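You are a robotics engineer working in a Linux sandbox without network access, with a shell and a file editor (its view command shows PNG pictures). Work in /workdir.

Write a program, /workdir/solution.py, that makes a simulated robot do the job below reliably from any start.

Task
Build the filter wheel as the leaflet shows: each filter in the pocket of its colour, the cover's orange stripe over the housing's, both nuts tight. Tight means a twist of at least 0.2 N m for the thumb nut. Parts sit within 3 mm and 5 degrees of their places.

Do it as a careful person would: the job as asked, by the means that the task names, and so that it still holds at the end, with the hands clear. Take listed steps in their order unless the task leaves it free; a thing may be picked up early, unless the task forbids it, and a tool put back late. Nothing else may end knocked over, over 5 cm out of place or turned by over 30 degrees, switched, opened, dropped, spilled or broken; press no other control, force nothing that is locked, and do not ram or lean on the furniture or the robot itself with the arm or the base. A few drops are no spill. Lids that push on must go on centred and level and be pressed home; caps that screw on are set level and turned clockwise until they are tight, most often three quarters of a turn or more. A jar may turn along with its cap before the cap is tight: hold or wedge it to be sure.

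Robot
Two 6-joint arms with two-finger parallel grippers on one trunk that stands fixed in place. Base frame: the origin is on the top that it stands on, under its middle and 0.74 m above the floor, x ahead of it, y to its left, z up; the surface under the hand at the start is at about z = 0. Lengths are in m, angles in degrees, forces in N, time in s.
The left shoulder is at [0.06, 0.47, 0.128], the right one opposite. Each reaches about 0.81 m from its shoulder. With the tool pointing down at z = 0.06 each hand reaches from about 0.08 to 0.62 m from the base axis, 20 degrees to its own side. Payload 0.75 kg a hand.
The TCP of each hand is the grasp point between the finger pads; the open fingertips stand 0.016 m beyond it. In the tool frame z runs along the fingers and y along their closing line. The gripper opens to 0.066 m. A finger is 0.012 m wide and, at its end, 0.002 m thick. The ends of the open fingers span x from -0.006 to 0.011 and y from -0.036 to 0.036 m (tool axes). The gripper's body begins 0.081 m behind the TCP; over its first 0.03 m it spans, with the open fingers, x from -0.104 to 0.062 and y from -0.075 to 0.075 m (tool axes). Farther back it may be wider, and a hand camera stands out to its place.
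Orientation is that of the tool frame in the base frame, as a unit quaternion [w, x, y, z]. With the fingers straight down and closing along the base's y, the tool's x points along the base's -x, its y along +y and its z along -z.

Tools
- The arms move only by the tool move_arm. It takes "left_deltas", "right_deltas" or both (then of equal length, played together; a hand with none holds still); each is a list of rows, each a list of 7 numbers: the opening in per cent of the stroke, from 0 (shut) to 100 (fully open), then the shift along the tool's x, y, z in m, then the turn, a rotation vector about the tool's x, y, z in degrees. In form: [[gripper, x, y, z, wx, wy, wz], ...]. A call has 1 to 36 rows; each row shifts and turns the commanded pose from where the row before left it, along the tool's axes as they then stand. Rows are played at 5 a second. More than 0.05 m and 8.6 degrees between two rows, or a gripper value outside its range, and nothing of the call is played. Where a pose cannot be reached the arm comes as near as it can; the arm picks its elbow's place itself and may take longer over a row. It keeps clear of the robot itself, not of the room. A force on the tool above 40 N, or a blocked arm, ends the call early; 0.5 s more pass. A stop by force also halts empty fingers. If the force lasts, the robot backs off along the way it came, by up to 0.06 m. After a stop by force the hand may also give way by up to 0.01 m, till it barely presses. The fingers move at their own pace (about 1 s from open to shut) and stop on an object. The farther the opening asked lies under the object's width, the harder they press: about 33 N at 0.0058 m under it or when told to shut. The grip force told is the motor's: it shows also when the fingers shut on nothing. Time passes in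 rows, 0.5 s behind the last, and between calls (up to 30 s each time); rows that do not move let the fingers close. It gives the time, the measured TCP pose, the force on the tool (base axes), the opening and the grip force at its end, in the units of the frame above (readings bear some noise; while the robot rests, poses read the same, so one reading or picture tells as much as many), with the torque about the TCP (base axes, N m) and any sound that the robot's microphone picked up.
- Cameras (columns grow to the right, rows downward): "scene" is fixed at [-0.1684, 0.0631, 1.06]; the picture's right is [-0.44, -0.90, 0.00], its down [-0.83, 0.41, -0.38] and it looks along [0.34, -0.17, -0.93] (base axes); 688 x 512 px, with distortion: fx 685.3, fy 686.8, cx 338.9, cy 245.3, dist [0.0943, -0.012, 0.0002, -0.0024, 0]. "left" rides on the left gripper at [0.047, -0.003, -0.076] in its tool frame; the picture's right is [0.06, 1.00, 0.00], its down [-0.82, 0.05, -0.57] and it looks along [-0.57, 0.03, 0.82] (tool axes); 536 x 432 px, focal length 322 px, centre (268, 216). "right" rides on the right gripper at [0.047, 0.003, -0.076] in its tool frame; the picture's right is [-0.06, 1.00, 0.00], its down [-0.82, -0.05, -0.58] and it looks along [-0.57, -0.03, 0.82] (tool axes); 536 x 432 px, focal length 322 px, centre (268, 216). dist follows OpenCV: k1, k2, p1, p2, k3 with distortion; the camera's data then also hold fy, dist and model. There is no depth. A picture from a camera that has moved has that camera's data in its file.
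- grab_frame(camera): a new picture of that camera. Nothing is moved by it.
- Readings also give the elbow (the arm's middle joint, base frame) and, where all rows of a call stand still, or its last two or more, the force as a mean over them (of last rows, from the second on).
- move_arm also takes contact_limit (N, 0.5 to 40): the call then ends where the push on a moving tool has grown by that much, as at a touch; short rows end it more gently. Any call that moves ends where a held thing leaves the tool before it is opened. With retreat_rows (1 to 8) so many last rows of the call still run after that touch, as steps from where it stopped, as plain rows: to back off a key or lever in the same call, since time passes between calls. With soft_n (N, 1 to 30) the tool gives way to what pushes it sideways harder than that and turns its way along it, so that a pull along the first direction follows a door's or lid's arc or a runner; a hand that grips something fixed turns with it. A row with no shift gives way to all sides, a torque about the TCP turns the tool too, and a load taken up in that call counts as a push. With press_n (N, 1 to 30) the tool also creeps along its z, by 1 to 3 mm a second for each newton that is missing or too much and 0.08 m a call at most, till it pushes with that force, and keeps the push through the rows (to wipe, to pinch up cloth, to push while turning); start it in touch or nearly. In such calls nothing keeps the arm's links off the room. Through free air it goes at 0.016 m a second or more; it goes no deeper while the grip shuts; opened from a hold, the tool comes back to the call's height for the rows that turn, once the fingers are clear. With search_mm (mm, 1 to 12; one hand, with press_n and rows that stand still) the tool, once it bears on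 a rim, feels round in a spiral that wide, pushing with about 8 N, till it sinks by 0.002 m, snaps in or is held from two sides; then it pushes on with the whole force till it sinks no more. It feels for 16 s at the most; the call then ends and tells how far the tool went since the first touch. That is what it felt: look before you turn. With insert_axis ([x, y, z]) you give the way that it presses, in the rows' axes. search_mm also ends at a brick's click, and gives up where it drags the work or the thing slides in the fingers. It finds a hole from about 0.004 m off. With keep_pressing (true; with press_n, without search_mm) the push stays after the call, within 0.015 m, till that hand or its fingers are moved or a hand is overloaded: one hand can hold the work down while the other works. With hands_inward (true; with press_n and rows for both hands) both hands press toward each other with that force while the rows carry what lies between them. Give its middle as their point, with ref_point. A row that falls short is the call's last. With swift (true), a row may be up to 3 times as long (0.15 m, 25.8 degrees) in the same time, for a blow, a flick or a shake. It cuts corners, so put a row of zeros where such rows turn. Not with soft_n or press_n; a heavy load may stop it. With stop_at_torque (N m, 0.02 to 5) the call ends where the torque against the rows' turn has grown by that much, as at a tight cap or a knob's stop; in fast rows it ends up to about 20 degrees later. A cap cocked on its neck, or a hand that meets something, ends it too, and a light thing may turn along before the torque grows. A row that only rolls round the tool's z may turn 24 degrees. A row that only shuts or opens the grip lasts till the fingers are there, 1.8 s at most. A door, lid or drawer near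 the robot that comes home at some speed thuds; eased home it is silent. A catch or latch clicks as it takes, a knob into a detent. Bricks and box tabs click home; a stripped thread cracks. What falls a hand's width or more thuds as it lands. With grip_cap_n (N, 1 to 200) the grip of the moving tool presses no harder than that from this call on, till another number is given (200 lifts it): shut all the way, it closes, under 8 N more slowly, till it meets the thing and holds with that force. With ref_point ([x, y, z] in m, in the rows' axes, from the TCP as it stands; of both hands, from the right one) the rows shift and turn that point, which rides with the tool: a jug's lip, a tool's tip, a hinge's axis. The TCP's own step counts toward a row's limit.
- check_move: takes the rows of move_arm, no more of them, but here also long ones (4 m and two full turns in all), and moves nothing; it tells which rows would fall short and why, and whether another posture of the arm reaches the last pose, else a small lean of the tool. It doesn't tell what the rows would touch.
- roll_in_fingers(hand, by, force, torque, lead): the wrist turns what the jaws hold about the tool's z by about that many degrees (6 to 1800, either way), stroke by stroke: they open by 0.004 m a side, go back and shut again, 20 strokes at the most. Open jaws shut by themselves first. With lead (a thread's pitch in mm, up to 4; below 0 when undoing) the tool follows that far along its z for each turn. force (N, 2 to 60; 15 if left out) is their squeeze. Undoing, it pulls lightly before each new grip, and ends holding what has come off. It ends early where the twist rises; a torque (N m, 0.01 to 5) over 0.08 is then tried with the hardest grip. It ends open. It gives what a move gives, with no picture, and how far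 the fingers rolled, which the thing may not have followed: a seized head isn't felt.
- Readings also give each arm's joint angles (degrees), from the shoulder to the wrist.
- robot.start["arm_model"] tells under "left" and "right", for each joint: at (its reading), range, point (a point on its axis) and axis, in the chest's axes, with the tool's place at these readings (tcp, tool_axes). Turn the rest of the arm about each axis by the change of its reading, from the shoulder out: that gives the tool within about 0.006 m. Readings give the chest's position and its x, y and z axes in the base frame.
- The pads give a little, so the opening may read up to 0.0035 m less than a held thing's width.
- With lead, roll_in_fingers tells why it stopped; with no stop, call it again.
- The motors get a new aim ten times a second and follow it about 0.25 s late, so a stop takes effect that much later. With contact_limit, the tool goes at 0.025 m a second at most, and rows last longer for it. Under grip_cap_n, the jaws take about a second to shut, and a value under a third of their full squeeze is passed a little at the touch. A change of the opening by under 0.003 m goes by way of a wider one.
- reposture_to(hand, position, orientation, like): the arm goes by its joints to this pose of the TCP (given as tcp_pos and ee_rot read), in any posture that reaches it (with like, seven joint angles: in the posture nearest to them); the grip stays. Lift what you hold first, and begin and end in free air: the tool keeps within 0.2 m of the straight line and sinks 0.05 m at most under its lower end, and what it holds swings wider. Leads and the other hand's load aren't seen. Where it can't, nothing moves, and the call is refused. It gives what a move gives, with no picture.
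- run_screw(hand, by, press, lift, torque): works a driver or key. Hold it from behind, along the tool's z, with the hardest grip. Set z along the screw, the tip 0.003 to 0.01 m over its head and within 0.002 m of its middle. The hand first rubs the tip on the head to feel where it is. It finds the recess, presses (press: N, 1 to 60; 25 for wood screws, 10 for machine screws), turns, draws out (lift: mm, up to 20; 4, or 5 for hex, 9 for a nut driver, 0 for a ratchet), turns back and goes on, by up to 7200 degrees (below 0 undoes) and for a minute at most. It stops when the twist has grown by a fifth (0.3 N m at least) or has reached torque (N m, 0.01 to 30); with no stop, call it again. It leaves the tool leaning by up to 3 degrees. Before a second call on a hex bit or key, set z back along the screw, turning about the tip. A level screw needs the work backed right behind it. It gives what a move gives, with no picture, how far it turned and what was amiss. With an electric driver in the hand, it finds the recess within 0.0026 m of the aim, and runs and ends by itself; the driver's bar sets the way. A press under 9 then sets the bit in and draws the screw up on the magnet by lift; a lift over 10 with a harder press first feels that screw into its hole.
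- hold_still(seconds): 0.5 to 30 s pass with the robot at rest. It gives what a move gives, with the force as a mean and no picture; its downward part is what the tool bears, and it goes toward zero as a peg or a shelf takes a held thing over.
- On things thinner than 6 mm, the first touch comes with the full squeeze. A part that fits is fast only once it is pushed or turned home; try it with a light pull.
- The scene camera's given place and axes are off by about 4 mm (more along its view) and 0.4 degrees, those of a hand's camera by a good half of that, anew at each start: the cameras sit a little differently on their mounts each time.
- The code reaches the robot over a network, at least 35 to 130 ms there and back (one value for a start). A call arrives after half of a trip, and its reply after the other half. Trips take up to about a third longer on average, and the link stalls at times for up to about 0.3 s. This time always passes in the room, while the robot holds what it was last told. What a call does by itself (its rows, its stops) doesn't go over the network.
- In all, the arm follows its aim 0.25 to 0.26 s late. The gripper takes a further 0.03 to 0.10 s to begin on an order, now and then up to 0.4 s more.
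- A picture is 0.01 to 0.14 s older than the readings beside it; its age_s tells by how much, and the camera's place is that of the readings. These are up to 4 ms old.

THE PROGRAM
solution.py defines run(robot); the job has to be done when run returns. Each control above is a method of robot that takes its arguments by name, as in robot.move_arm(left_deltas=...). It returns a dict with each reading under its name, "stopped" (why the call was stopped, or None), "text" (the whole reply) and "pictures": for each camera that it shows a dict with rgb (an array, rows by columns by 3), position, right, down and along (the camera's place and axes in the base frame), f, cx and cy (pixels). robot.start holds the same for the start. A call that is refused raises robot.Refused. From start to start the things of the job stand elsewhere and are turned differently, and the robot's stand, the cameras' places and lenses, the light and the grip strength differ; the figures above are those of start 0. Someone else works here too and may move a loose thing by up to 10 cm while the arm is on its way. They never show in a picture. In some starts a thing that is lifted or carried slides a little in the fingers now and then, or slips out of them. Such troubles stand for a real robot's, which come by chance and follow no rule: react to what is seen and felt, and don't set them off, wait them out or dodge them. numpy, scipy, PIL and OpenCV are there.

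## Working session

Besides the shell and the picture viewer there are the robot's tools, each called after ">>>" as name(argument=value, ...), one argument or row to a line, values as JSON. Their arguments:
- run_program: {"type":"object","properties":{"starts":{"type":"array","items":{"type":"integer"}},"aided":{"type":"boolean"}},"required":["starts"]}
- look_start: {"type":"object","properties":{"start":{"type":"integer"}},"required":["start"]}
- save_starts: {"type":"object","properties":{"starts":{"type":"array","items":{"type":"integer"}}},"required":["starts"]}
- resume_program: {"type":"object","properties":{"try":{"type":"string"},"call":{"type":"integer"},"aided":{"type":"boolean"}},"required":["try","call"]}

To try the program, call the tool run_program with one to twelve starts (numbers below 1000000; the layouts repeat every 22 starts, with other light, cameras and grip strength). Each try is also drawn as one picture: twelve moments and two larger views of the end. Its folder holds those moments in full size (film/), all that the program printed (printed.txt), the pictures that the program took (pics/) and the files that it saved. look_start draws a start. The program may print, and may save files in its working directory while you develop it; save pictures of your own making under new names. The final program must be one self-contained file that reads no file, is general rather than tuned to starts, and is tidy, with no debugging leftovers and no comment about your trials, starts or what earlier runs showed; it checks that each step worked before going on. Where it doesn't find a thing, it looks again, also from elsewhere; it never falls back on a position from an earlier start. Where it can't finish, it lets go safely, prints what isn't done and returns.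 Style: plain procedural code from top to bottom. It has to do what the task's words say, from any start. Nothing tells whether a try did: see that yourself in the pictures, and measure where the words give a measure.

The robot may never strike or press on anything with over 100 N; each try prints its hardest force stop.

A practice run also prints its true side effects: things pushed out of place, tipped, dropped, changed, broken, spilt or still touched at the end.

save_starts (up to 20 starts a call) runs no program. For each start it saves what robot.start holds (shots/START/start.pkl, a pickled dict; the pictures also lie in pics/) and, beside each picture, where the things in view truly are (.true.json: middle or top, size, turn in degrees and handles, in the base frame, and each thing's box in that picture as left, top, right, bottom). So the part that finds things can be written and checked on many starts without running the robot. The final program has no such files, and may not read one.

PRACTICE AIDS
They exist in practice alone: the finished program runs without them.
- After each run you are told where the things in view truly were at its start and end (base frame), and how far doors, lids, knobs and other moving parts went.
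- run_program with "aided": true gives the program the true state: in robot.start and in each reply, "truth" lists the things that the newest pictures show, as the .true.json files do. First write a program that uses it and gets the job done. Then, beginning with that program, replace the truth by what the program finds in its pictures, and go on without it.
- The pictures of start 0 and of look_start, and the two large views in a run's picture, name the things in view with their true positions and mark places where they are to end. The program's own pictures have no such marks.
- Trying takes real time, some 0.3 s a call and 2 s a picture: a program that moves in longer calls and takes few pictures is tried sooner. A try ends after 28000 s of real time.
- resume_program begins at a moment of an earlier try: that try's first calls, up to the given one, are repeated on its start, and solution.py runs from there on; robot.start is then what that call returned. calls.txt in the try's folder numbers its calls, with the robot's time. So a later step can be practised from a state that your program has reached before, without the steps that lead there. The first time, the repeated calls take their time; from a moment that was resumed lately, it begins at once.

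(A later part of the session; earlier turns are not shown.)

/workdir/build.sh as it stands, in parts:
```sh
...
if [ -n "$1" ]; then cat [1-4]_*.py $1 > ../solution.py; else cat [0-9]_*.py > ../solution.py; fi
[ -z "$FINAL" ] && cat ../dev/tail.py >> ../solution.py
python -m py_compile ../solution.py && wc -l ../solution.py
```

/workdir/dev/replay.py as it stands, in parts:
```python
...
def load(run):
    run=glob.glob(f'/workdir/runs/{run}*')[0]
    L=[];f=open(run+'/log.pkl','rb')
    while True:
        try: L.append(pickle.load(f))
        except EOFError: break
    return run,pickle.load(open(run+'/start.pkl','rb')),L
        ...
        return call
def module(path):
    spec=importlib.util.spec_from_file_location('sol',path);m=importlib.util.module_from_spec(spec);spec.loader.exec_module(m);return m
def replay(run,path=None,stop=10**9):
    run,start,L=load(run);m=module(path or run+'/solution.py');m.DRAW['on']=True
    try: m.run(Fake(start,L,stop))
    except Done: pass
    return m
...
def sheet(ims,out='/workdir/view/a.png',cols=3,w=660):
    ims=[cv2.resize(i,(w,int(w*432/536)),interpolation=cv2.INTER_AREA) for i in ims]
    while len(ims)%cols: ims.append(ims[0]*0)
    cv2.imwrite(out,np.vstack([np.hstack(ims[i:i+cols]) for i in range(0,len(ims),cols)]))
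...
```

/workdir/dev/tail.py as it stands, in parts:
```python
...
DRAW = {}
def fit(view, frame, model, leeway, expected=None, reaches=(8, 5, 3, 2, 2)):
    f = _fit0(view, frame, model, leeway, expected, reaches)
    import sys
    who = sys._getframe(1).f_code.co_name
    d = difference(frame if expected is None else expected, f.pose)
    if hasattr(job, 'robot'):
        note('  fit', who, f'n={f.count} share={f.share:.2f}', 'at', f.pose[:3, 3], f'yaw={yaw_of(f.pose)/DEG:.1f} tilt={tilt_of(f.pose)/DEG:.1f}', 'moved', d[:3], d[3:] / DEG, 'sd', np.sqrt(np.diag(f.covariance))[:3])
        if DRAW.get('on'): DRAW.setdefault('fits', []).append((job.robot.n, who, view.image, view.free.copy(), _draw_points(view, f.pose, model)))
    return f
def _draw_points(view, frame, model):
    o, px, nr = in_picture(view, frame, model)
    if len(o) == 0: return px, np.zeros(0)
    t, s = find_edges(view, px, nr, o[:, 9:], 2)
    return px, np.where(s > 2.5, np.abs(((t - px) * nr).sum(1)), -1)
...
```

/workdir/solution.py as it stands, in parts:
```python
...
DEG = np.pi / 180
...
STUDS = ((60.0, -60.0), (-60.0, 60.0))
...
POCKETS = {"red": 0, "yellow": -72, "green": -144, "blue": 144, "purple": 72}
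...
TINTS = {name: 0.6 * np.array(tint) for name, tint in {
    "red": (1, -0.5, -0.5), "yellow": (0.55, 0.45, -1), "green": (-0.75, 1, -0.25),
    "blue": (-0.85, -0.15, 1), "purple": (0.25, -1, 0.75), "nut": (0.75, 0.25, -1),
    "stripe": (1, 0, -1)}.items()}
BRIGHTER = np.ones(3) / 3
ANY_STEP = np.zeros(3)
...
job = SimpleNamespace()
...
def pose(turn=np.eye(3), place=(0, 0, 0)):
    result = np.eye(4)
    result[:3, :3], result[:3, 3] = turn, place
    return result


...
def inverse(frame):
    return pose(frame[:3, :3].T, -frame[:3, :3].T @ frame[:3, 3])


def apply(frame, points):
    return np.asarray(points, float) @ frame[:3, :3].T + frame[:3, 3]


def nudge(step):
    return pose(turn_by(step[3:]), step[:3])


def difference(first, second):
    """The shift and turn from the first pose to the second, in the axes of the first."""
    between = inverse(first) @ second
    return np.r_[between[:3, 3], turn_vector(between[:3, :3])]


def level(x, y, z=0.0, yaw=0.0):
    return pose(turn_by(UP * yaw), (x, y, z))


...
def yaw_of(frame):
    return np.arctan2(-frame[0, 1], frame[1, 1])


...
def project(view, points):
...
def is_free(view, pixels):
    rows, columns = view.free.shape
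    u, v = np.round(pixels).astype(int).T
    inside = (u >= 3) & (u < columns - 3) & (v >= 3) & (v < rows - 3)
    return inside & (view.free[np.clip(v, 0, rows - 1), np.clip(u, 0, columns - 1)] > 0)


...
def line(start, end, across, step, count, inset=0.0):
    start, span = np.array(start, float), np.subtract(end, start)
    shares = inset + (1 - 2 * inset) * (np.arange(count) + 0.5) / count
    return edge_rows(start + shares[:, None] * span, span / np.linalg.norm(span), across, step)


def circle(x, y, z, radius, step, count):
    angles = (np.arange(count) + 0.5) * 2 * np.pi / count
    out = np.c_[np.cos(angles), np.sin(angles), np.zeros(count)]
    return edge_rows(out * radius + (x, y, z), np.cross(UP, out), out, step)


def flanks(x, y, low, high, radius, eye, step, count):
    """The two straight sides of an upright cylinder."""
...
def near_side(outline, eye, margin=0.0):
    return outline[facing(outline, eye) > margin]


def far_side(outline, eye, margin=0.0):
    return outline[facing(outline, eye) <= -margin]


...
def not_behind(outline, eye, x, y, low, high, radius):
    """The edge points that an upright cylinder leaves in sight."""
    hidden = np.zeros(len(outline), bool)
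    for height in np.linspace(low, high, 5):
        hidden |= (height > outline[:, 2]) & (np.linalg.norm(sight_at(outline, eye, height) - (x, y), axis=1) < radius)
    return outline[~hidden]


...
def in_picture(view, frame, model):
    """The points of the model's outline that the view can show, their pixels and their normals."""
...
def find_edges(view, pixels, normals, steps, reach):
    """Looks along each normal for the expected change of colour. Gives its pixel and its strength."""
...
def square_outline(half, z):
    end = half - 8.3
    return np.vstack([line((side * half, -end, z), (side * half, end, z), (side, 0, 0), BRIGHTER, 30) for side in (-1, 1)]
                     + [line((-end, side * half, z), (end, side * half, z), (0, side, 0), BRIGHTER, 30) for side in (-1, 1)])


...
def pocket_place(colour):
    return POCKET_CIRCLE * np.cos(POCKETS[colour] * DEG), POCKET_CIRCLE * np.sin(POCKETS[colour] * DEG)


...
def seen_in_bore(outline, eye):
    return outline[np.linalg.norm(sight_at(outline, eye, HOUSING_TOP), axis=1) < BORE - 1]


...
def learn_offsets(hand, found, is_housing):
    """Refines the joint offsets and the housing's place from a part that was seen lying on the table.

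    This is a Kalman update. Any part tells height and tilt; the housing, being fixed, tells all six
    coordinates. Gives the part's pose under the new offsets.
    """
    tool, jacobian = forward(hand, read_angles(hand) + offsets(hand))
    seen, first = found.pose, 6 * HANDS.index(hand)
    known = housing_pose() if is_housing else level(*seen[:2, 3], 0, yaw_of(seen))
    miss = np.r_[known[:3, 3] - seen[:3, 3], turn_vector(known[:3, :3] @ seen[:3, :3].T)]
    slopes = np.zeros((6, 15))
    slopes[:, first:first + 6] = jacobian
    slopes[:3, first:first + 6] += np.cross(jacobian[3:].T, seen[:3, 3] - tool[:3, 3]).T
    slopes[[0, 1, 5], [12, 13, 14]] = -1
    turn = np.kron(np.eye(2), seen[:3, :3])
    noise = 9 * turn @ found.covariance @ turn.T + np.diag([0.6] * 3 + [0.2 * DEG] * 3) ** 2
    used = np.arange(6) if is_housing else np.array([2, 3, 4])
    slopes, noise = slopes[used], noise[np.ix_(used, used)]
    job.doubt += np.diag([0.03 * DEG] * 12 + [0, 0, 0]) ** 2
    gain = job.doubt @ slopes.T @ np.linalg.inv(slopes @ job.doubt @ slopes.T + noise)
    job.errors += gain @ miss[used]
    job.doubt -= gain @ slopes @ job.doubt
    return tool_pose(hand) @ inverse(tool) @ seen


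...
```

View /workdir/view/a.png

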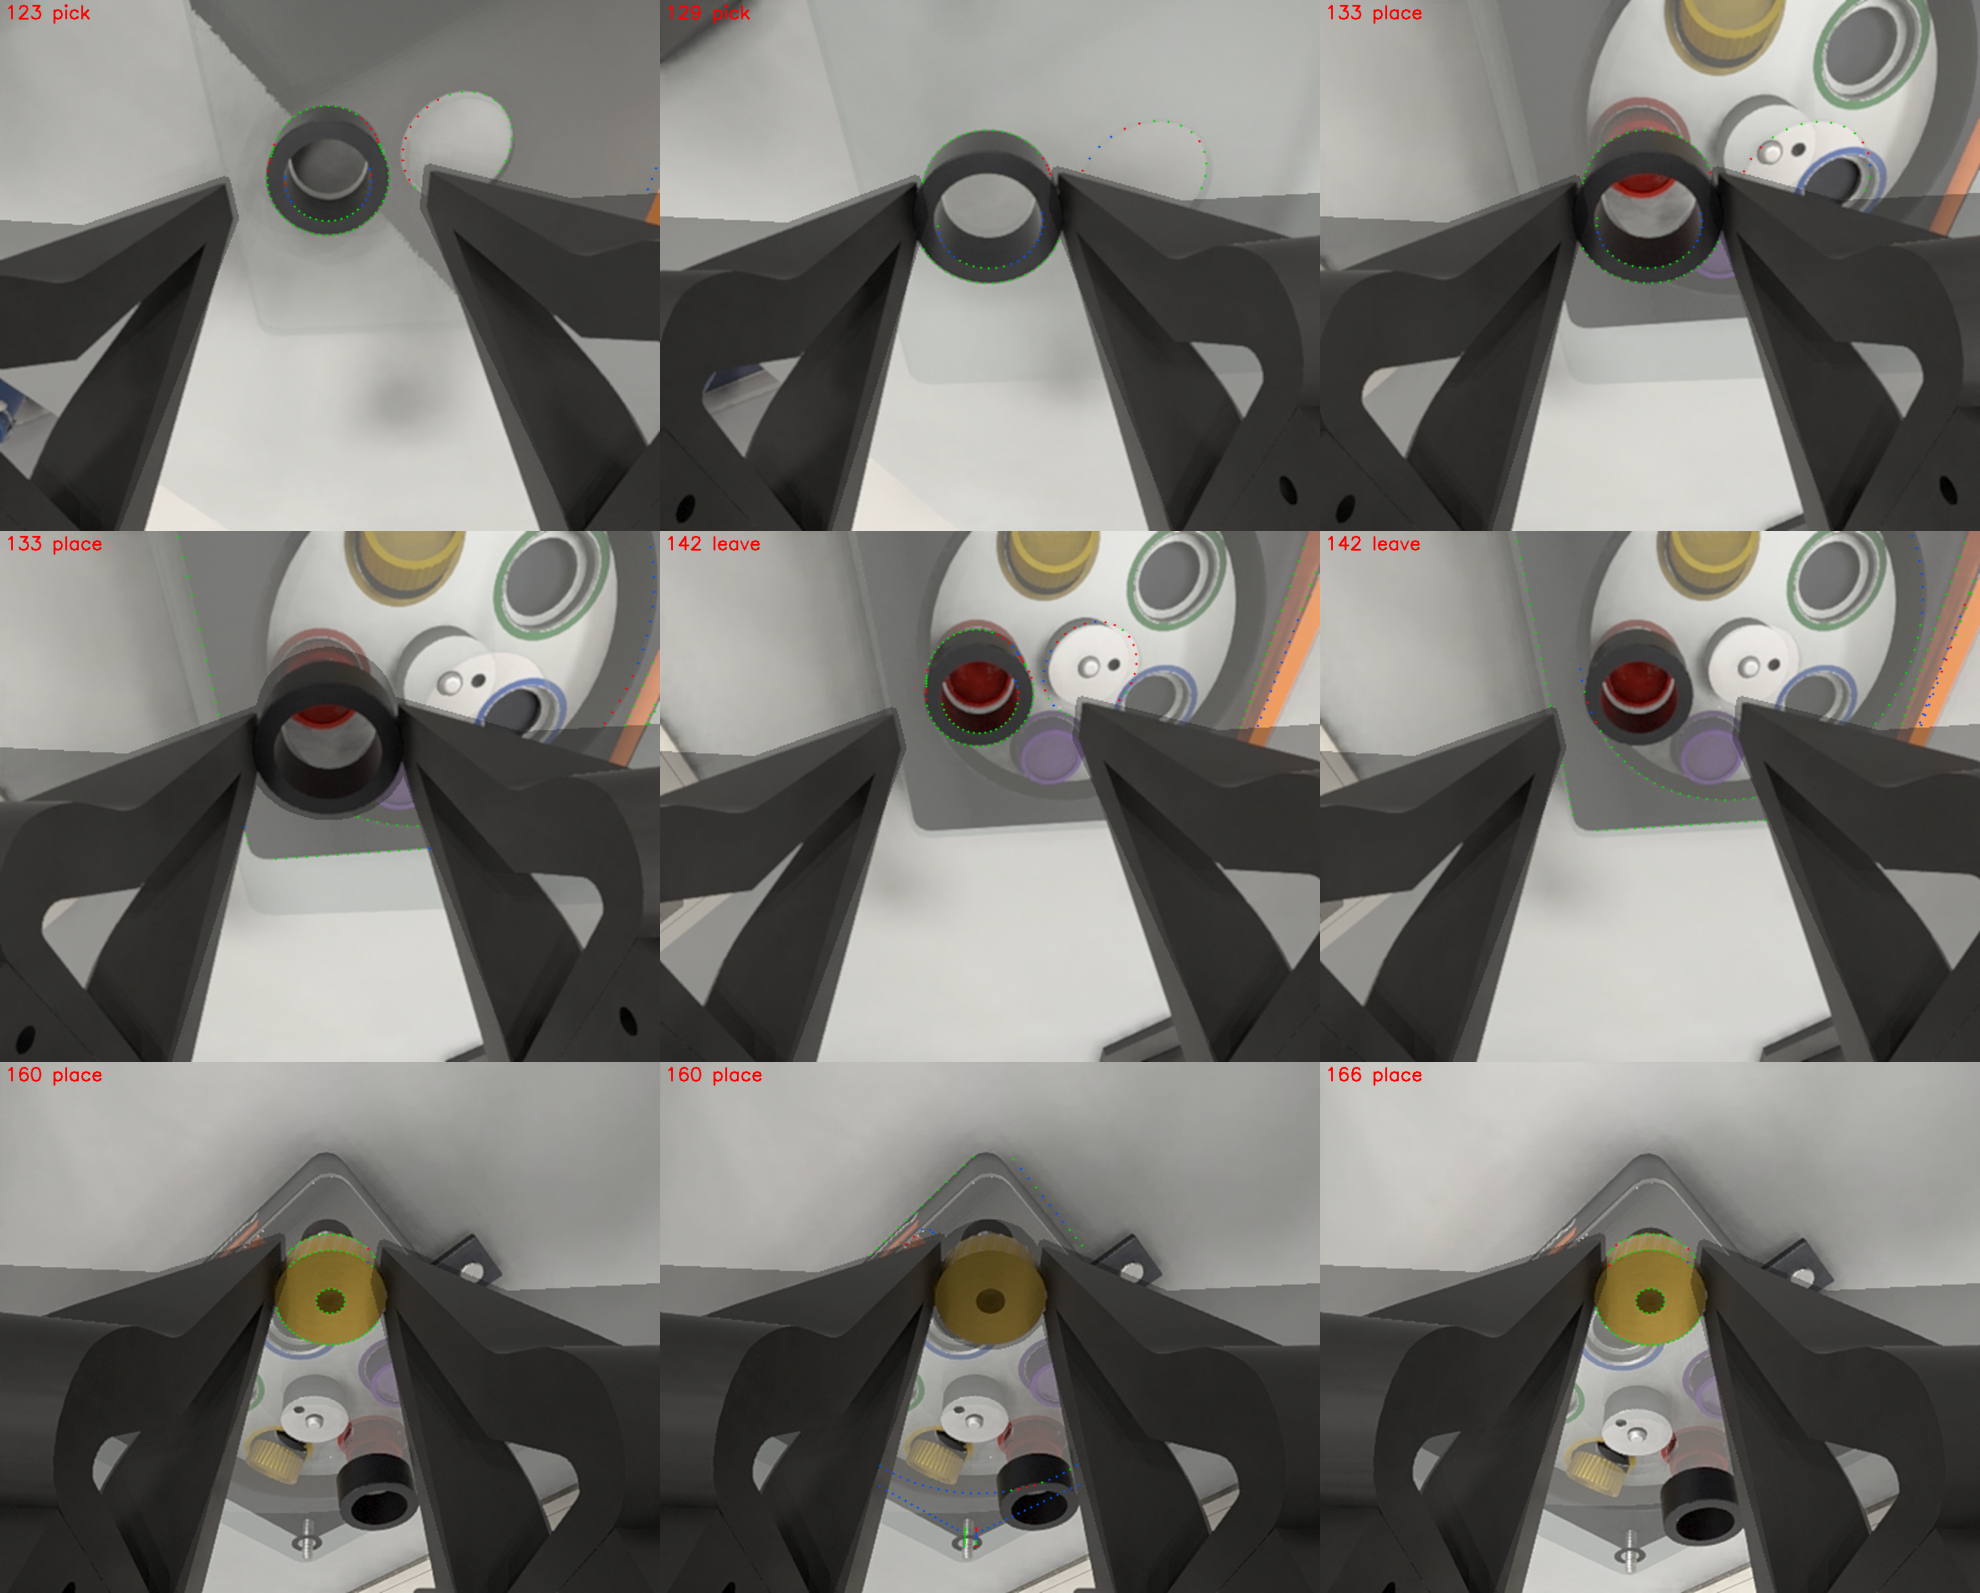

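```bash
cd /workdir; sed 's/^    used = np.arange(6) if is_housing else np.array(\[2, 3, 4\])/    if not is_housing: return seen\n    used = np.arange(6)/' runs/011_start0/solution.py > /tmp/v.py; python - <<'E'
import sys;sys.path.insert(0,'/workdir/dev')
from replay import *
class F2(Fake):
    def __getattr__(s,name):
        def call(**kw):
            # follow the log: skip or repeat moves as needed
            if name=='grab_frame':
                while s.L[s.n][0]!='grab_frame':
                    s.m.job.reply=s.L[s.n][2]; s.n+=1
                s.n+=1;return s.L[s.n-1][2]
            if s.n>=len(s.L): raise Done
            if s.L[s.n][0]=='grab_frame': return s.m.job.reply
            s.n+=1;return s.L[s.n-1][2]
        return call
run,start,L=load('011');m=module('/tmp/v.py');F2.__name__='Fake';f=F2(start,L,10**9);f.m=m
import numpy as np
def settle(hand,goal,tolerance=0):
    while f.L[f.n][0]=='move_arm' and len(list(f.L[f.n][1].values())[0])==6 and 'contact_limit' not in f.L[f.n][1]: m.job.reply=f.L[f.n][2];f.n+=1
m.settle=settle
try: m.run(f)
except Done: pass
E
grep "fit" /tmp/trace.txt | sed 's/ sd \[.*//; s/moved.*//' | cut -c1-200
```

```text
calls 172 clock 322.2 cpu 6.7
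[2]   fit find_mount n=99 share=0.99 at [ 0.03 -4.25 88.45] yaw=-87.1 tilt=34.9 
[4]   fit find_mount n=97 share=0.97 at [-0.36 -6.   91.96] yaw=-92.9 tilt=35.0 
[6]   fit see_housing n=212 share=0.87 at [221.68  14.66   0.14] yaw=2.5 tilt=1.8 
[8]   fit see_housing n=244 share=0.89 at [231.7   17.05   0.23] yaw=-0.1 tilt=0.2 
[10]   fit see_housing n=211 share=0.93 at [230.99  18.79  -0.5 ] yaw=0.3 tilt=0.3 
[13]   fit see_housing n=222 share=0.90 at [229.78  26.89   2.43] yaw=-0.8 tilt=1.8 
[15]   fit see_housing n=228 share=0.81 at [230.44  18.94   0.3 ] yaw=0.4 tilt=0.3 
[17]   fit see_housing n=207 share=0.90 at [228.87  18.56   0.03] yaw=0.3 tilt=0.1 
[19]   fit pick n=321 share=0.99 at [294.7  212.58  -1.15] yaw=7.3 tilt=0.2 
[22]   fit pick n=289 share=1.00 at [294.24 212.38  -1.28] yaw=7.3 tilt=0.2 
[29]   fit pick n=223 share=1.00 at [294.13 213.15  -1.  ] yaw=7.2 tilt=0.2 
[31]   fit pick n=220 share=0.98 at [290.09 217.85  57.39] yaw=7.2 tilt=2.0 
[35]   fit place n=229 share=1.00 at [229.54  19.15  39.  ] yaw=-3.0 tilt=0.2 
[35]   fit place n=23 share=0.77 at [228.75  18.57   0.09] yaw=0.3 tilt=0.2 
[38]   fit place n=226 share=0.98 at [229.05  18.28  11.08] yaw=0.3 tilt=0.3 
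[41]   fit leave n=304 share=1.00 at [229.13  18.49  11.  ] yaw=0.3 tilt=0.1 
[41]   fit leave n=88 share=0.86 at [228.85  18.66   0.28] yaw=0.2 tilt=0.1 
[44]   fit pick n=106 share=0.85 at [ 342.95 -105.44   -4.66] yaw=-127.9 tilt=0.6 
[47]   fit pick n=121 share=0.97 at [ 342.72 -105.98   -3.26] yaw=-127.9 tilt=0.8 
[51]   fit pick n=78 share=0.95 at [ 341.61 -105.85   -2.38] yaw=-127.9 tilt=1.6 
[53]   fit pick n=79 share=0.96 at [ 338.94 -108.97   50.61] yaw=-128.2 tilt=1.2 
[60]   fit place n=79 share=0.96 at [271.79  17.81  40.34] yaw=0.1 tilt=1.5 
[60]   fit place n=155 share=0.99 at [229.94  18.18  11.02] yaw=0.3 tilt=0.2 
[65]   fit place n=80 share=0.98 at [273.09  19.2   12.74] yaw=0.2 tilt=0.5 
[68]   fit leave n=40 share=0.32 at [270.21  18.09  14.11] yaw=0.3 tilt=3.3 
[68]   fit leave n=181 share=0.92 at [229.55  18.99  11.75] yaw=4.1 tilt=0.1 
[71]   fit pick n=116 share=0.92 at [ 92.87 171.05  -3.98] yaw=-131.0 tilt=0.6 
[74]   fit pick n=121 share=0.96 at [ 91.88 171.08  -2.7 ] yaw=-131.0 tilt=0.4 
[81]   fit pick n=81 share=0.96 at [ 91.7  170.59  -1.9 ] yaw=-131.0 tilt=0.6 
[83]   fit pick n=81 share=0.96 at [ 90.68 176.25  58.91] yaw=-131.0 tilt=1.7 
[87]   fit place n=83 share=0.99 at [241.26  59.78  40.65] yaw=0.1 tilt=0.9 
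[87]   fit place n=133 share=0.86 at [229.01  18.54  10.99] yaw=4.0 tilt=0.0 
[91]   fit place n=56 share=0.64 at [242.26  57.56  10.84] yaw=4.3 tilt=8.9 
[94]   fit leave n=67 share=0.53 at [238.94  53.49  24.84] yaw=4.3 tilt=8.5 
[94]   fit leave n=154 share=0.92 at [229.59  18.37  10.55] yaw=-0.2 tilt=0.3 
[97]   fit pick n=115 share=0.92 at [ 161.76 -156.39   -4.77] yaw=-135.1 tilt=0.5 
[99]   fit pick n=121 share=0.96 at [ 161.62 -156.66   -3.37] yaw=-135.1 tilt=0.1 
[105]   fit pick n=82 share=0.98 at [ 161.95 -156.4    -2.16] yaw=-135.1 tilt=0.7 
[107]   fit pick n=59 share=0.70 at [ 159.62 -160.29   58.19] yaw=-135.8 tilt=8.8 
[110]   fit place n=74 share=0.89 at [243.14 -22.3   38.59] yaw=0.0 tilt=4.4 
[110]   fit place n=124 share=0.83 at [229.18  19.19  11.18] yaw=-0.3 tilt=0.2 
[115]   fit place n=61 share=0.72 at [242.77 -16.39  20.28] yaw=-0.7 tilt=2.7 
[118]   fit leave n=40 share=0.32 at [240.41 -12.87  22.91] yaw=-0.9 tilt=13.5 
[118]   fit leave n=134 share=0.77 at [229.57  20.08  11.71] yaw=2.5 tilt=0.3 
[120]   fit pick n=115 share=0.83 at [ 265.31 -340.65    1.7 ] yaw=-112.8 tilt=0.4 
[123]   fit pick n=77 share=0.69 at [ 264.98 -341.52   -0.35] yaw=-111.7 tilt=2.2 
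[127]   fit pick n=60 share=0.71 at [ 265.04 -340.45   -1.28] yaw=-111.4 tilt=3.0 
[129]   fit pick n=56 share=0.68 at [ 262.   -343.91   60.4 ] yaw=-115.0 tilt=5.5 
[133]   fit place n=65 share=0.79 at [229.49  17.9   57.39] yaw=0.2 tilt=1.7 
[133]   fit place n=49 share=0.77 at [230.63  18.2    0.68] yaw=0.2 tilt=0.2 
[139]   fit place n=43 share=0.40 at [229.95  19.48  38.27] yaw=-0.6 tilt=1.2 
[142]   fit leave n=92 share=0.64 at [231.23  18.9   34.87] yaw=-0.1 tilt=4.5 
[142]   fit leave n=93 share=0.73 at [230.31  18.11   0.79] yaw=0.2 tilt=0.1 
[145]   fit pick n=100 share=0.88 at [151.04 180.86  -5.42] yaw=-90.0 tilt=1.1 
[148]   fit pick n=105 share=0.94 at [150.41 180.99  -3.87] yaw=-90.0 tilt=1.1 
[154]   fit pick n=75 share=0.99 at [149.32 181.35  -2.66] yaw=-90.0 tilt=0.1 
[156]   fit pick n=76 share=1.00 at [147.77 187.09  57.61] yaw=-90.2 tilt=1.5 
[160]   fit place n=74 share=0.97 at [167.96  80.8   59.87] yaw=0.2 tilt=0.7 
[160]   fit place n=65 share=0.65 at [228.91  19.14  -0.08] yaw=0.2 tilt=0.9 
[166]   fit place n=72 share=0.94 at [168.68  79.79  50.62] yaw=-0.2 tilt=1.1 
[168]   fit run n=0 share=0.00 at [169.09  78.49  50.02] yaw=-0.2 tilt=0.8 
[171]   fit leave n=11 share=0.10 at [168.51  76.94  52.55] yaw=-0.2 tilt=0.5 
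[171]   fit leave n=120 share=0.78 at [229.56  19.27   1.73] yaw=0.4 tilt=1.2 
```

```bash
cd /workdir; python - <<'E'
s=open('dev/tail.py').read()
s=s.replace("_draw_points(view, f.pose, model)))","_draw_points(view, f.pose, model))); DRAW.setdefault('raw', []).append((job.robot.n, who, SimpleNamespace(**vars(view)), f.pose))")
open('dev/tail.py','w').write(s)
s=open('/tmp/v.py').read()
s=s.replace("_draw_points(view, f.pose, model)))","_draw_points(view, f.pose, model))); DRAW.setdefault('raw', []).append((job.robot.n, who, SimpleNamespace(**vars(view)), f.pose))")
open('/tmp/v.py','w').write(s)
s=open('dev/replay.py').read()
s=s.replace("def module(path):",'''def follow(run,path):
    """replays even when the number of settle moves differs"""
    run,start,L=load(run);m=module(path);m.DRAW['on']=True
    class Fake_(Fake):
        def __getattr__(s,name):
            def call(**kw):
                if s.n>=len(s.L): raise Done
                if name=='grab_frame':
                    while s.L[s.n][0]!='grab_frame': m.job.reply=s.L[s.n][2]; s.n+=1
                elif s.L[s.n][0]=='grab_frame': return m.job.reply
                s.n+=1;return s.L[s.n-1][2]
            return call
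    Fake_.__name__='Fake';f=Fake_(start,L,10**9)
    def settle(hand,goal,tolerance=0):
        while f.L[f.n][0]=='move_arm' and len(list(f.L[f.n][1].values())[0])==6 and 'contact_limit' not in f.L[f.n][1]: m.job.reply=f.L[f.n][2];f.n+=1
        return True
    m.settle=settle
    try: m.run(f)
    except Done: pass
    return m
def module(path):''')
open('dev/replay.py','w').write(s)
E
python - <<'E'
import sys;sys.path.insert(0,'/workdir/dev')
from replay import *
m=follow('011','/tmp/v.py');R=m.DRAW['raw'];pickle.dump(R,open('/tmp/R011.pkl','wb'))
ims=[]
for n,box in ((47,(188,70,348,200)),(74,(188,70,348,200)),(148,(188,70,348,200)),(51,(188,90,348,220)),(154,(188,90,348,220)),(99,(188,70,348,200))):
    v=[r for r in R if r[0]==n][0][2];im=v.image[box[1]:box[3],box[0]:box[2],::-1]
    ims.append(cv2.resize((255*(im/255)**.7).astype(np.uint8),None,fx=4,fy=4,interpolation=cv2.INTER_CUBIC))
cv2.imwrite('/workdir/view/a.png',np.vstack([np.hstack(ims[:3]),np.hstack(ims[3:])]))
v=[r for r in R if r[0]==120][0][2];a=cv2.resize((255*(v.image[...,::-1]/255)**.8).astype(np.uint8),None,fx=2,fy=2,interpolation=cv2.INTER_CUBIC)
L=pickle.load(open('/workdir/runs/005_start0/log.pkl','rb'));P=[list(r['pictures'].values())[0]['rgb'] for r in L if r.get('tag')=='cover' and r['pictures']]
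print(len(P));sheet([a]+[cv2.resize(p[...,::-1],None,fx=2,fy=2,interpolation=cv2.INTER_CUBIC) for p in P[:5]],'/workdir/view/b.png')
E
```

```text
calls 172 clock 322.2 cpu 7.2
3
```

View /workdir/view/a.png

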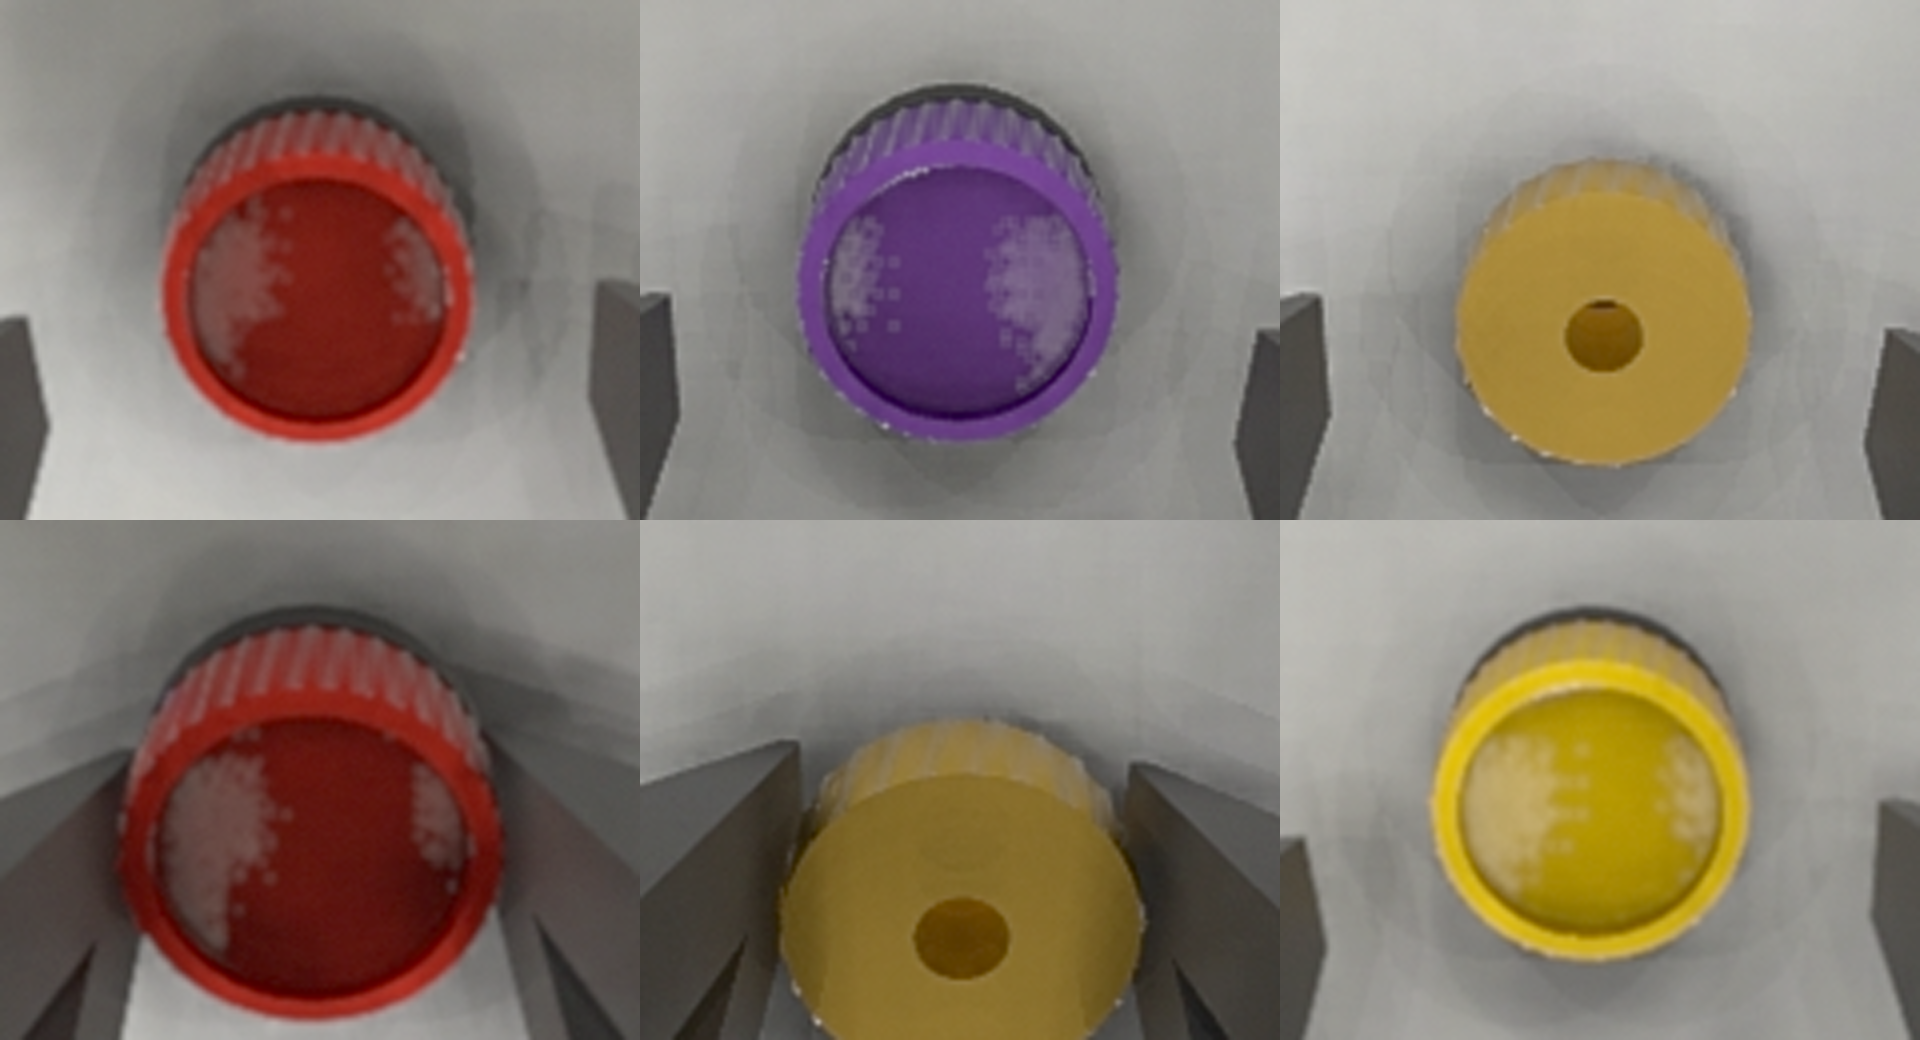

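View /workdir/view/b.png

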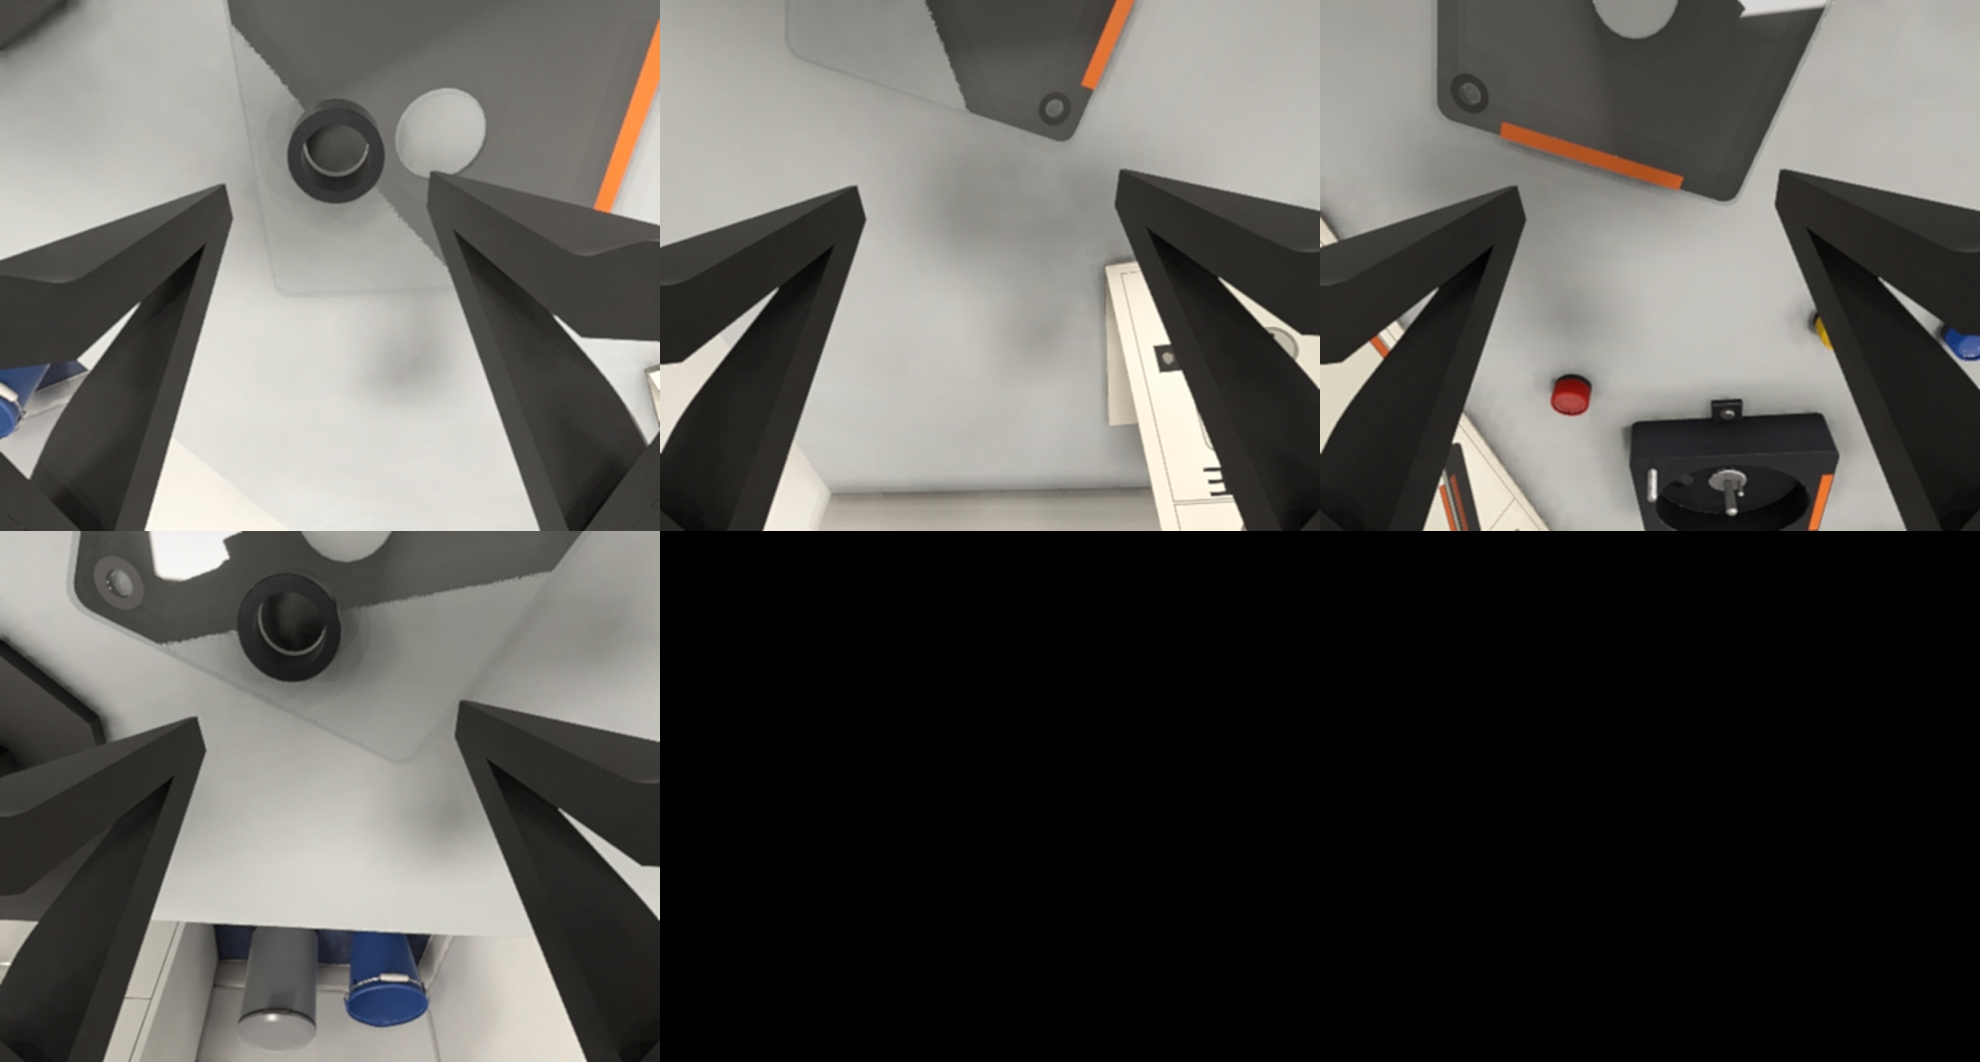

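```bash
cd /workdir; cat > dev/geo2.py <<'E'
import sys;sys.path.insert(0,'/workdir/dev')
from replay import *
from types import SimpleNamespace as NS
m=module('/workdir/solution.py');globals().update({k:v for k,v in vars(m).items() if not k.startswith('_') and k not in('run',)});fit=m._fit0
def tag(parts): return np.vstack([np.c_[p,np.full(len(p),k)] for k,p in parts if len(p)])
def bundle(items,model,P,fixed=(),reaches=(4,3,2,2),prior=2.):
    """items: NS(view,pose,exp,leeway,arg[,group]); model(P,eye,arg)->rows with a 13th id column"""
    names=[k for k in P if k not in fixed];P=dict(P);P0=dict(P);k=len(names)
    for reach in reaches:
        M=[]
        for it in items:
            eye=apply(inverse(it.pose),it.view.camera[:3,3]);E=model(P,eye,it.arg)
            D=[]
            for q in names:
                E2=model({**P,q:P[q]+1e-5},eye,it.arg);D.append((E2[:,:3]-E[:,:3])*1e5 if len(E2)==len(E) else E[:,:3]*0)
            shown=is_free(it.view,project(it.view,apply(it.pose,E[:,:3])))
            o,px,nr=in_picture(it.view,it.pose,lambda e:E[:,:12]);t,s=find_edges(it.view,px,nr,o[:,9:12],reach)
            M.append((E[shown],np.array(D)[:,shown],t,nr,np.minimum(s/10,1)*(s>2.5)*is_free(it.view,t),np.array([P[q] for q in names])))
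        for _ in range(3):
            A=np.zeros((k+6*len(items),)*2);b=np.zeros(len(A));R=[];I=[]
            A[:k,:k]=np.eye(k)/prior**2;b[:k]=[(P0[q]-P[q])/prior**2 for q in names]
            for j,(it,(E,D,t,nr,wt,p0)) in enumerate(zip(items,M)):
                X=E[:,:3]+np.tensordot(np.array([P[q] for q in names])-p0,D,1);f=lambda T,X:(project(it.view,apply(T,X))*nr).sum(1)
                u=f(it.pose,X);res=(t*nr).sum(1)-u
                J=np.array([(f(it.pose,X+d*1e-4)-u)*1e4 for d in D]+[(f(it.pose@nudge(d),X)-u)*1e5 for d in np.eye(6)*1e-5]).T
                w=wt/(1+(5*res/reach)**2);ii=np.r_[:k,k+6*j:k+6*j+6];A[np.ix_(ii,ii)]+=J.T@(J*w[:,None]);b[ii]+=J.T@(w*res)
                a,up,ti,ya=it.leeway;sig=np.array([a,a,up,ti*DEG,ti*DEG,ya*DEG]);A[ii[k:],ii[k:]]+=sig**-2.;b[ii[k:]]-=difference(it.exp,it.pose)/sig**2
                R.append(np.where(wt>0,res,np.nan));I.append(E[:,12])
            x=np.linalg.solve(A,b)
            for q,d in zip(names,x):P[q]+=d
            for j,it in enumerate(items): it.pose=it.pose@nudge(x[k+6*j:k+6*j+6])
    sd=np.sqrt(np.diag(np.linalg.inv(A)));print(', '.join(f'{q}={P[q]:.2f}({s:.2f})' for q,s in zip(names,sd)))
    R=np.concatenate(R);I=np.concatenate(I)
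    print('  ',' '.join(f'[{int(i)}: n{(I==i).sum()} {np.nanmedian(R[I==i]):.2f}/{np.nanmedian(np.abs(R[I==i])):.2f} ok{np.mean(np.abs(R[I==i])<.9):.2f}]' for i in np.unique(I)))
    return P
def ontable(view,T,arg=None,z=0):
    e=level(*T[:2,3],z,yaw_of(T));return NS(view=view,pose=T,exp=e,leeway=(10,.3,.15,5),arg=arg)
def loose(view,T,arg=None): return NS(view=view,pose=T,exp=T,leeway=(5,5,3,5),arg=arg)
def knob(P,eye,c):
    tint=TINTS[c];rim=circle(0,0,P['zt'],P['r'],-tint,60);near=near_side(rim,eye);near[:,9:]=0
    E=[(0,far_side(rim,eye)),(1,near),(2,near_side(circle(0,0,P['zb'],P['rb'],-tint,60),eye)),(3,flanks(0,0,P['zb']+1,P['zt']-1,P['rb'],eye,-tint,6))]
    if c=='nut': E+=[(4,circle(0,0,P['zt'],P['ri'],BRIGHTER,16))]
    else:
        C=circle(0,0,P['zt'],P['ri'],BRIGHTER,50);E+=[(4,far_side(C,eye)),(6,near_side(C,eye)),(5,near_side(circle(0,0,P['z0'],P['rf'],BRIGHTER,50),eye,10))]
    return tag(E)
def discm(P,eye,a):
    E=[]
    for c in POCKETS:
        x,y=np.array(pocket_place(c))*P['rp']/42;E+=[(0,circle(x,y,P['zt'],P['ro'],-TINTS[c],28)),(1,circle(x,y,P['zt'],P['ri'],TINTS[c],28))]
    E+=[(2,circle(0,0,P['ze'],P['R'],ANY_STEP,60))]
    E=[(k,not_behind(e,eye,0,0,9,23,16)) for k,e in E]
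    return tag(E+[(3,circle(0,0,P['zh'],P['rh'],ANY_STEP,30)),(4,circle(0,0,P['zh'],P['rc'],BRIGHTER,12)),(5,circle(P['xp'],0,P['zh'],P['rpin'],BRIGHTER,10))])
def hous(P,eye,a):
    H=P['H'];foot=near_side(square_outline(P['af'],0),eye);st=-TINTS['stripe'];s0,s1,e=P['s0'],P['s1'],P['se']
    return tag([(0,far_side(square_outline(P['a'],H),eye)),(1,foot[np.abs(foot[:,0])>16]),(2,far_side(circle(0,0,H,P['R'],BRIGHTER,90),eye,20)),
      (3,line((s0,-e,H),(s0,e,H),(-1,0,0),st,24)),(4,line((s1,-e,H),(s1,e,H),(1,0,0),st,24))]+[(5,line((s0,s*e,H),(s1,s*e,H),(0,s,0),st,4,.15)) for s in(-1,1)]
      +[(6,flanks(x*P['xs']/60,y*P['xs']/60,39,50,P['rs'],eye,-BRIGHTER,8)) for x,y in STUDS]
      +([(7,seen_in_bore(far_side(circle(0,0,P['zf'],P['Rf'],-BRIGHTER,90),eye,20),eye)),(8,seen_in_bore(far_side(circle(0,0,P['zw'],P['rw'],-BRIGHTER,40),eye),eye)),(9,seen_in_bore(near_side(circle(0,0,P['zf'],P['rw'],-BRIGHTER,40),eye),eye))] if a else []))
if __name__=='__main__':
    R=pickle.load(open('/tmp/R011.pkl','rb'));get=lambda n,k=0:[r[2:] for r in R if r[0]==n][k]
    it=[ontable(*get(n),c) for c,ns in dict(red=(44,47,51),purple=(71,74,81),yellow=(97,99,105)).items() for n in ns]+[loose(*get(n),c) for n,c in((53,'red'),(60,'red'),(83,'purple'),(87,'purple'))]
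    P=bundle(it,knob,dict(zt=17,r=13.7,rb=13.7,zb=5.6,ri=11.7,z0=.3,rf=14),fixed=['zt']);print([i.pose[2,3].round(1) for i in it])
    it=[ontable(*get(n),'nut') for n in(145,148,154)]+[loose(*get(n),'nut') for n in(156,160)]
    P=bundle(it,knob,dict(zt=15,r=12.6,rb=12.6,zb=5.6,ri=3.3),fixed=['zt']);print([i.pose[2,3].round(1) for i in it])
    it=[ontable(*get(n)) for n in(19,22,29)]+[loose(*get(n)) for n in(31,35,38,41)]+[loose(*get(60,1))]
    P=bundle(it,discm,dict(rp=42,zt=9,ro=18,ri=15.37,ze=9,R=60.2,zh=23,rh=15,rc=4.2,xp=-9.5,rpin=2.44),fixed=['rp']);print([i.pose[2,3].round(1) for i in it])
    it=[loose(*get(n),True) for n in(6,8,10,13,15,17)]
    P=bundle(it,hous,dict(H=32,a=76.8,af=76.8,R=63.1,s0=-75.7,s1=-67.9,se=45.4,xs=60,rs=3.04,zf=9.1,Rf=63.1,zw=11.5,rw=15.5),fixed=['H','a']);print([i.pose[2,3].round(1) for i in it])
E
python dev/geo2.py
```

```text
r=13.60(0.02), rb=13.60(0.05), zb=5.41(0.23), ri=11.57(0.02), z0=1.15(0.43), rf=13.96(0.10)
   [0: n373 -0.02/0.11 ok1.00] [1: n264 0.12/0.28 ok0.89] [2: n297 -0.03/0.16 ok0.89] [3: n72 0.04/0.18 ok0.99] [4: n333 0.02/0.10 ok0.99] [5: n212 -0.02/0.11 ok0.92] [6: n253 0.00/0.18 ok0.90]
[np.float64(-0.0), np.float64(-0.1), np.float64(-0.1), np.float64(0.1), np.float64(0.1), np.float64(0.2), np.float64(-0.1), np.float64(-0.1), np.float64(-0.0), np.float64(52.4), np.float64(42.4), np.float64(61.1), np.float64(42.7)]
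r=12.57(0.04), rb=12.50(0.09), zb=5.86(0.34), ri=3.34(0.04)
   [0: n145 -0.03/0.06 ok1.00] [1: n98 0.08/0.15 ok0.94] [2: n107 -0.09/0.26 ok0.80] [3: n24 0.18/0.22 ok1.00] [4: n80 -0.01/0.07 ok1.00]
[np.float64(0.0), np.float64(-0.0), np.float64(-0.0), np.float64(60.4), np.float64(62.6)]
zt=8.01(0.19), ro=18.00(0.02), ri=15.36(0.01), ze=7.84(0.25), R=60.27(0.09), zh=21.76(0.20), rh=14.99(0.03), rc=4.25(0.04), xp=-9.50(0.06), rpin=2.44(0.04)
   [0: n683 -0.03/0.12 ok1.00] [1: n707 0.01/0.08 ok1.00] [2: n231 0.01/0.13 ok0.96] [3: n189 -0.01/0.09 ok0.99] [4: n90 -0.00/0.10 ok0.96] [5: n70 -0.02/0.09 ok1.00]
[np.float64(-0.0), np.float64(-0.2), np.float64(0.1), np.float64(58.5), np.float64(40.1), np.float64(12.2), np.float64(12.1), np.float64(12.1)]
af=76.80(2.00), R=63.05(0.05), s0=-75.67(0.12), s1=-67.83(0.12), se=45.40(2.00), xs=59.52(0.37), rs=3.05(0.07), zf=9.79(0.34), Rf=62.73(0.14), zw=11.90(0.43), rw=15.50(0.07)
   [0: n356 0.02/0.10 ok0.92] [2: n364 0.00/0.13 ok0.80] [3: n34 -0.01/0.09 ok1.00] [4: n33 -0.02/0.07 ok1.00] [6: n96 -0.02/0.12 ok0.91] [7: n379 -0.01/0.16 ok0.83] [8: n146 0.06/0.19 ok0.99] [9: n94 -0.05/0.12 ok0.99]
[np.float64(0.3), np.float64(0.4), np.float64(-0.4), np.float64(2.6), np.float64(0.5), np.float64(0.1)]
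```

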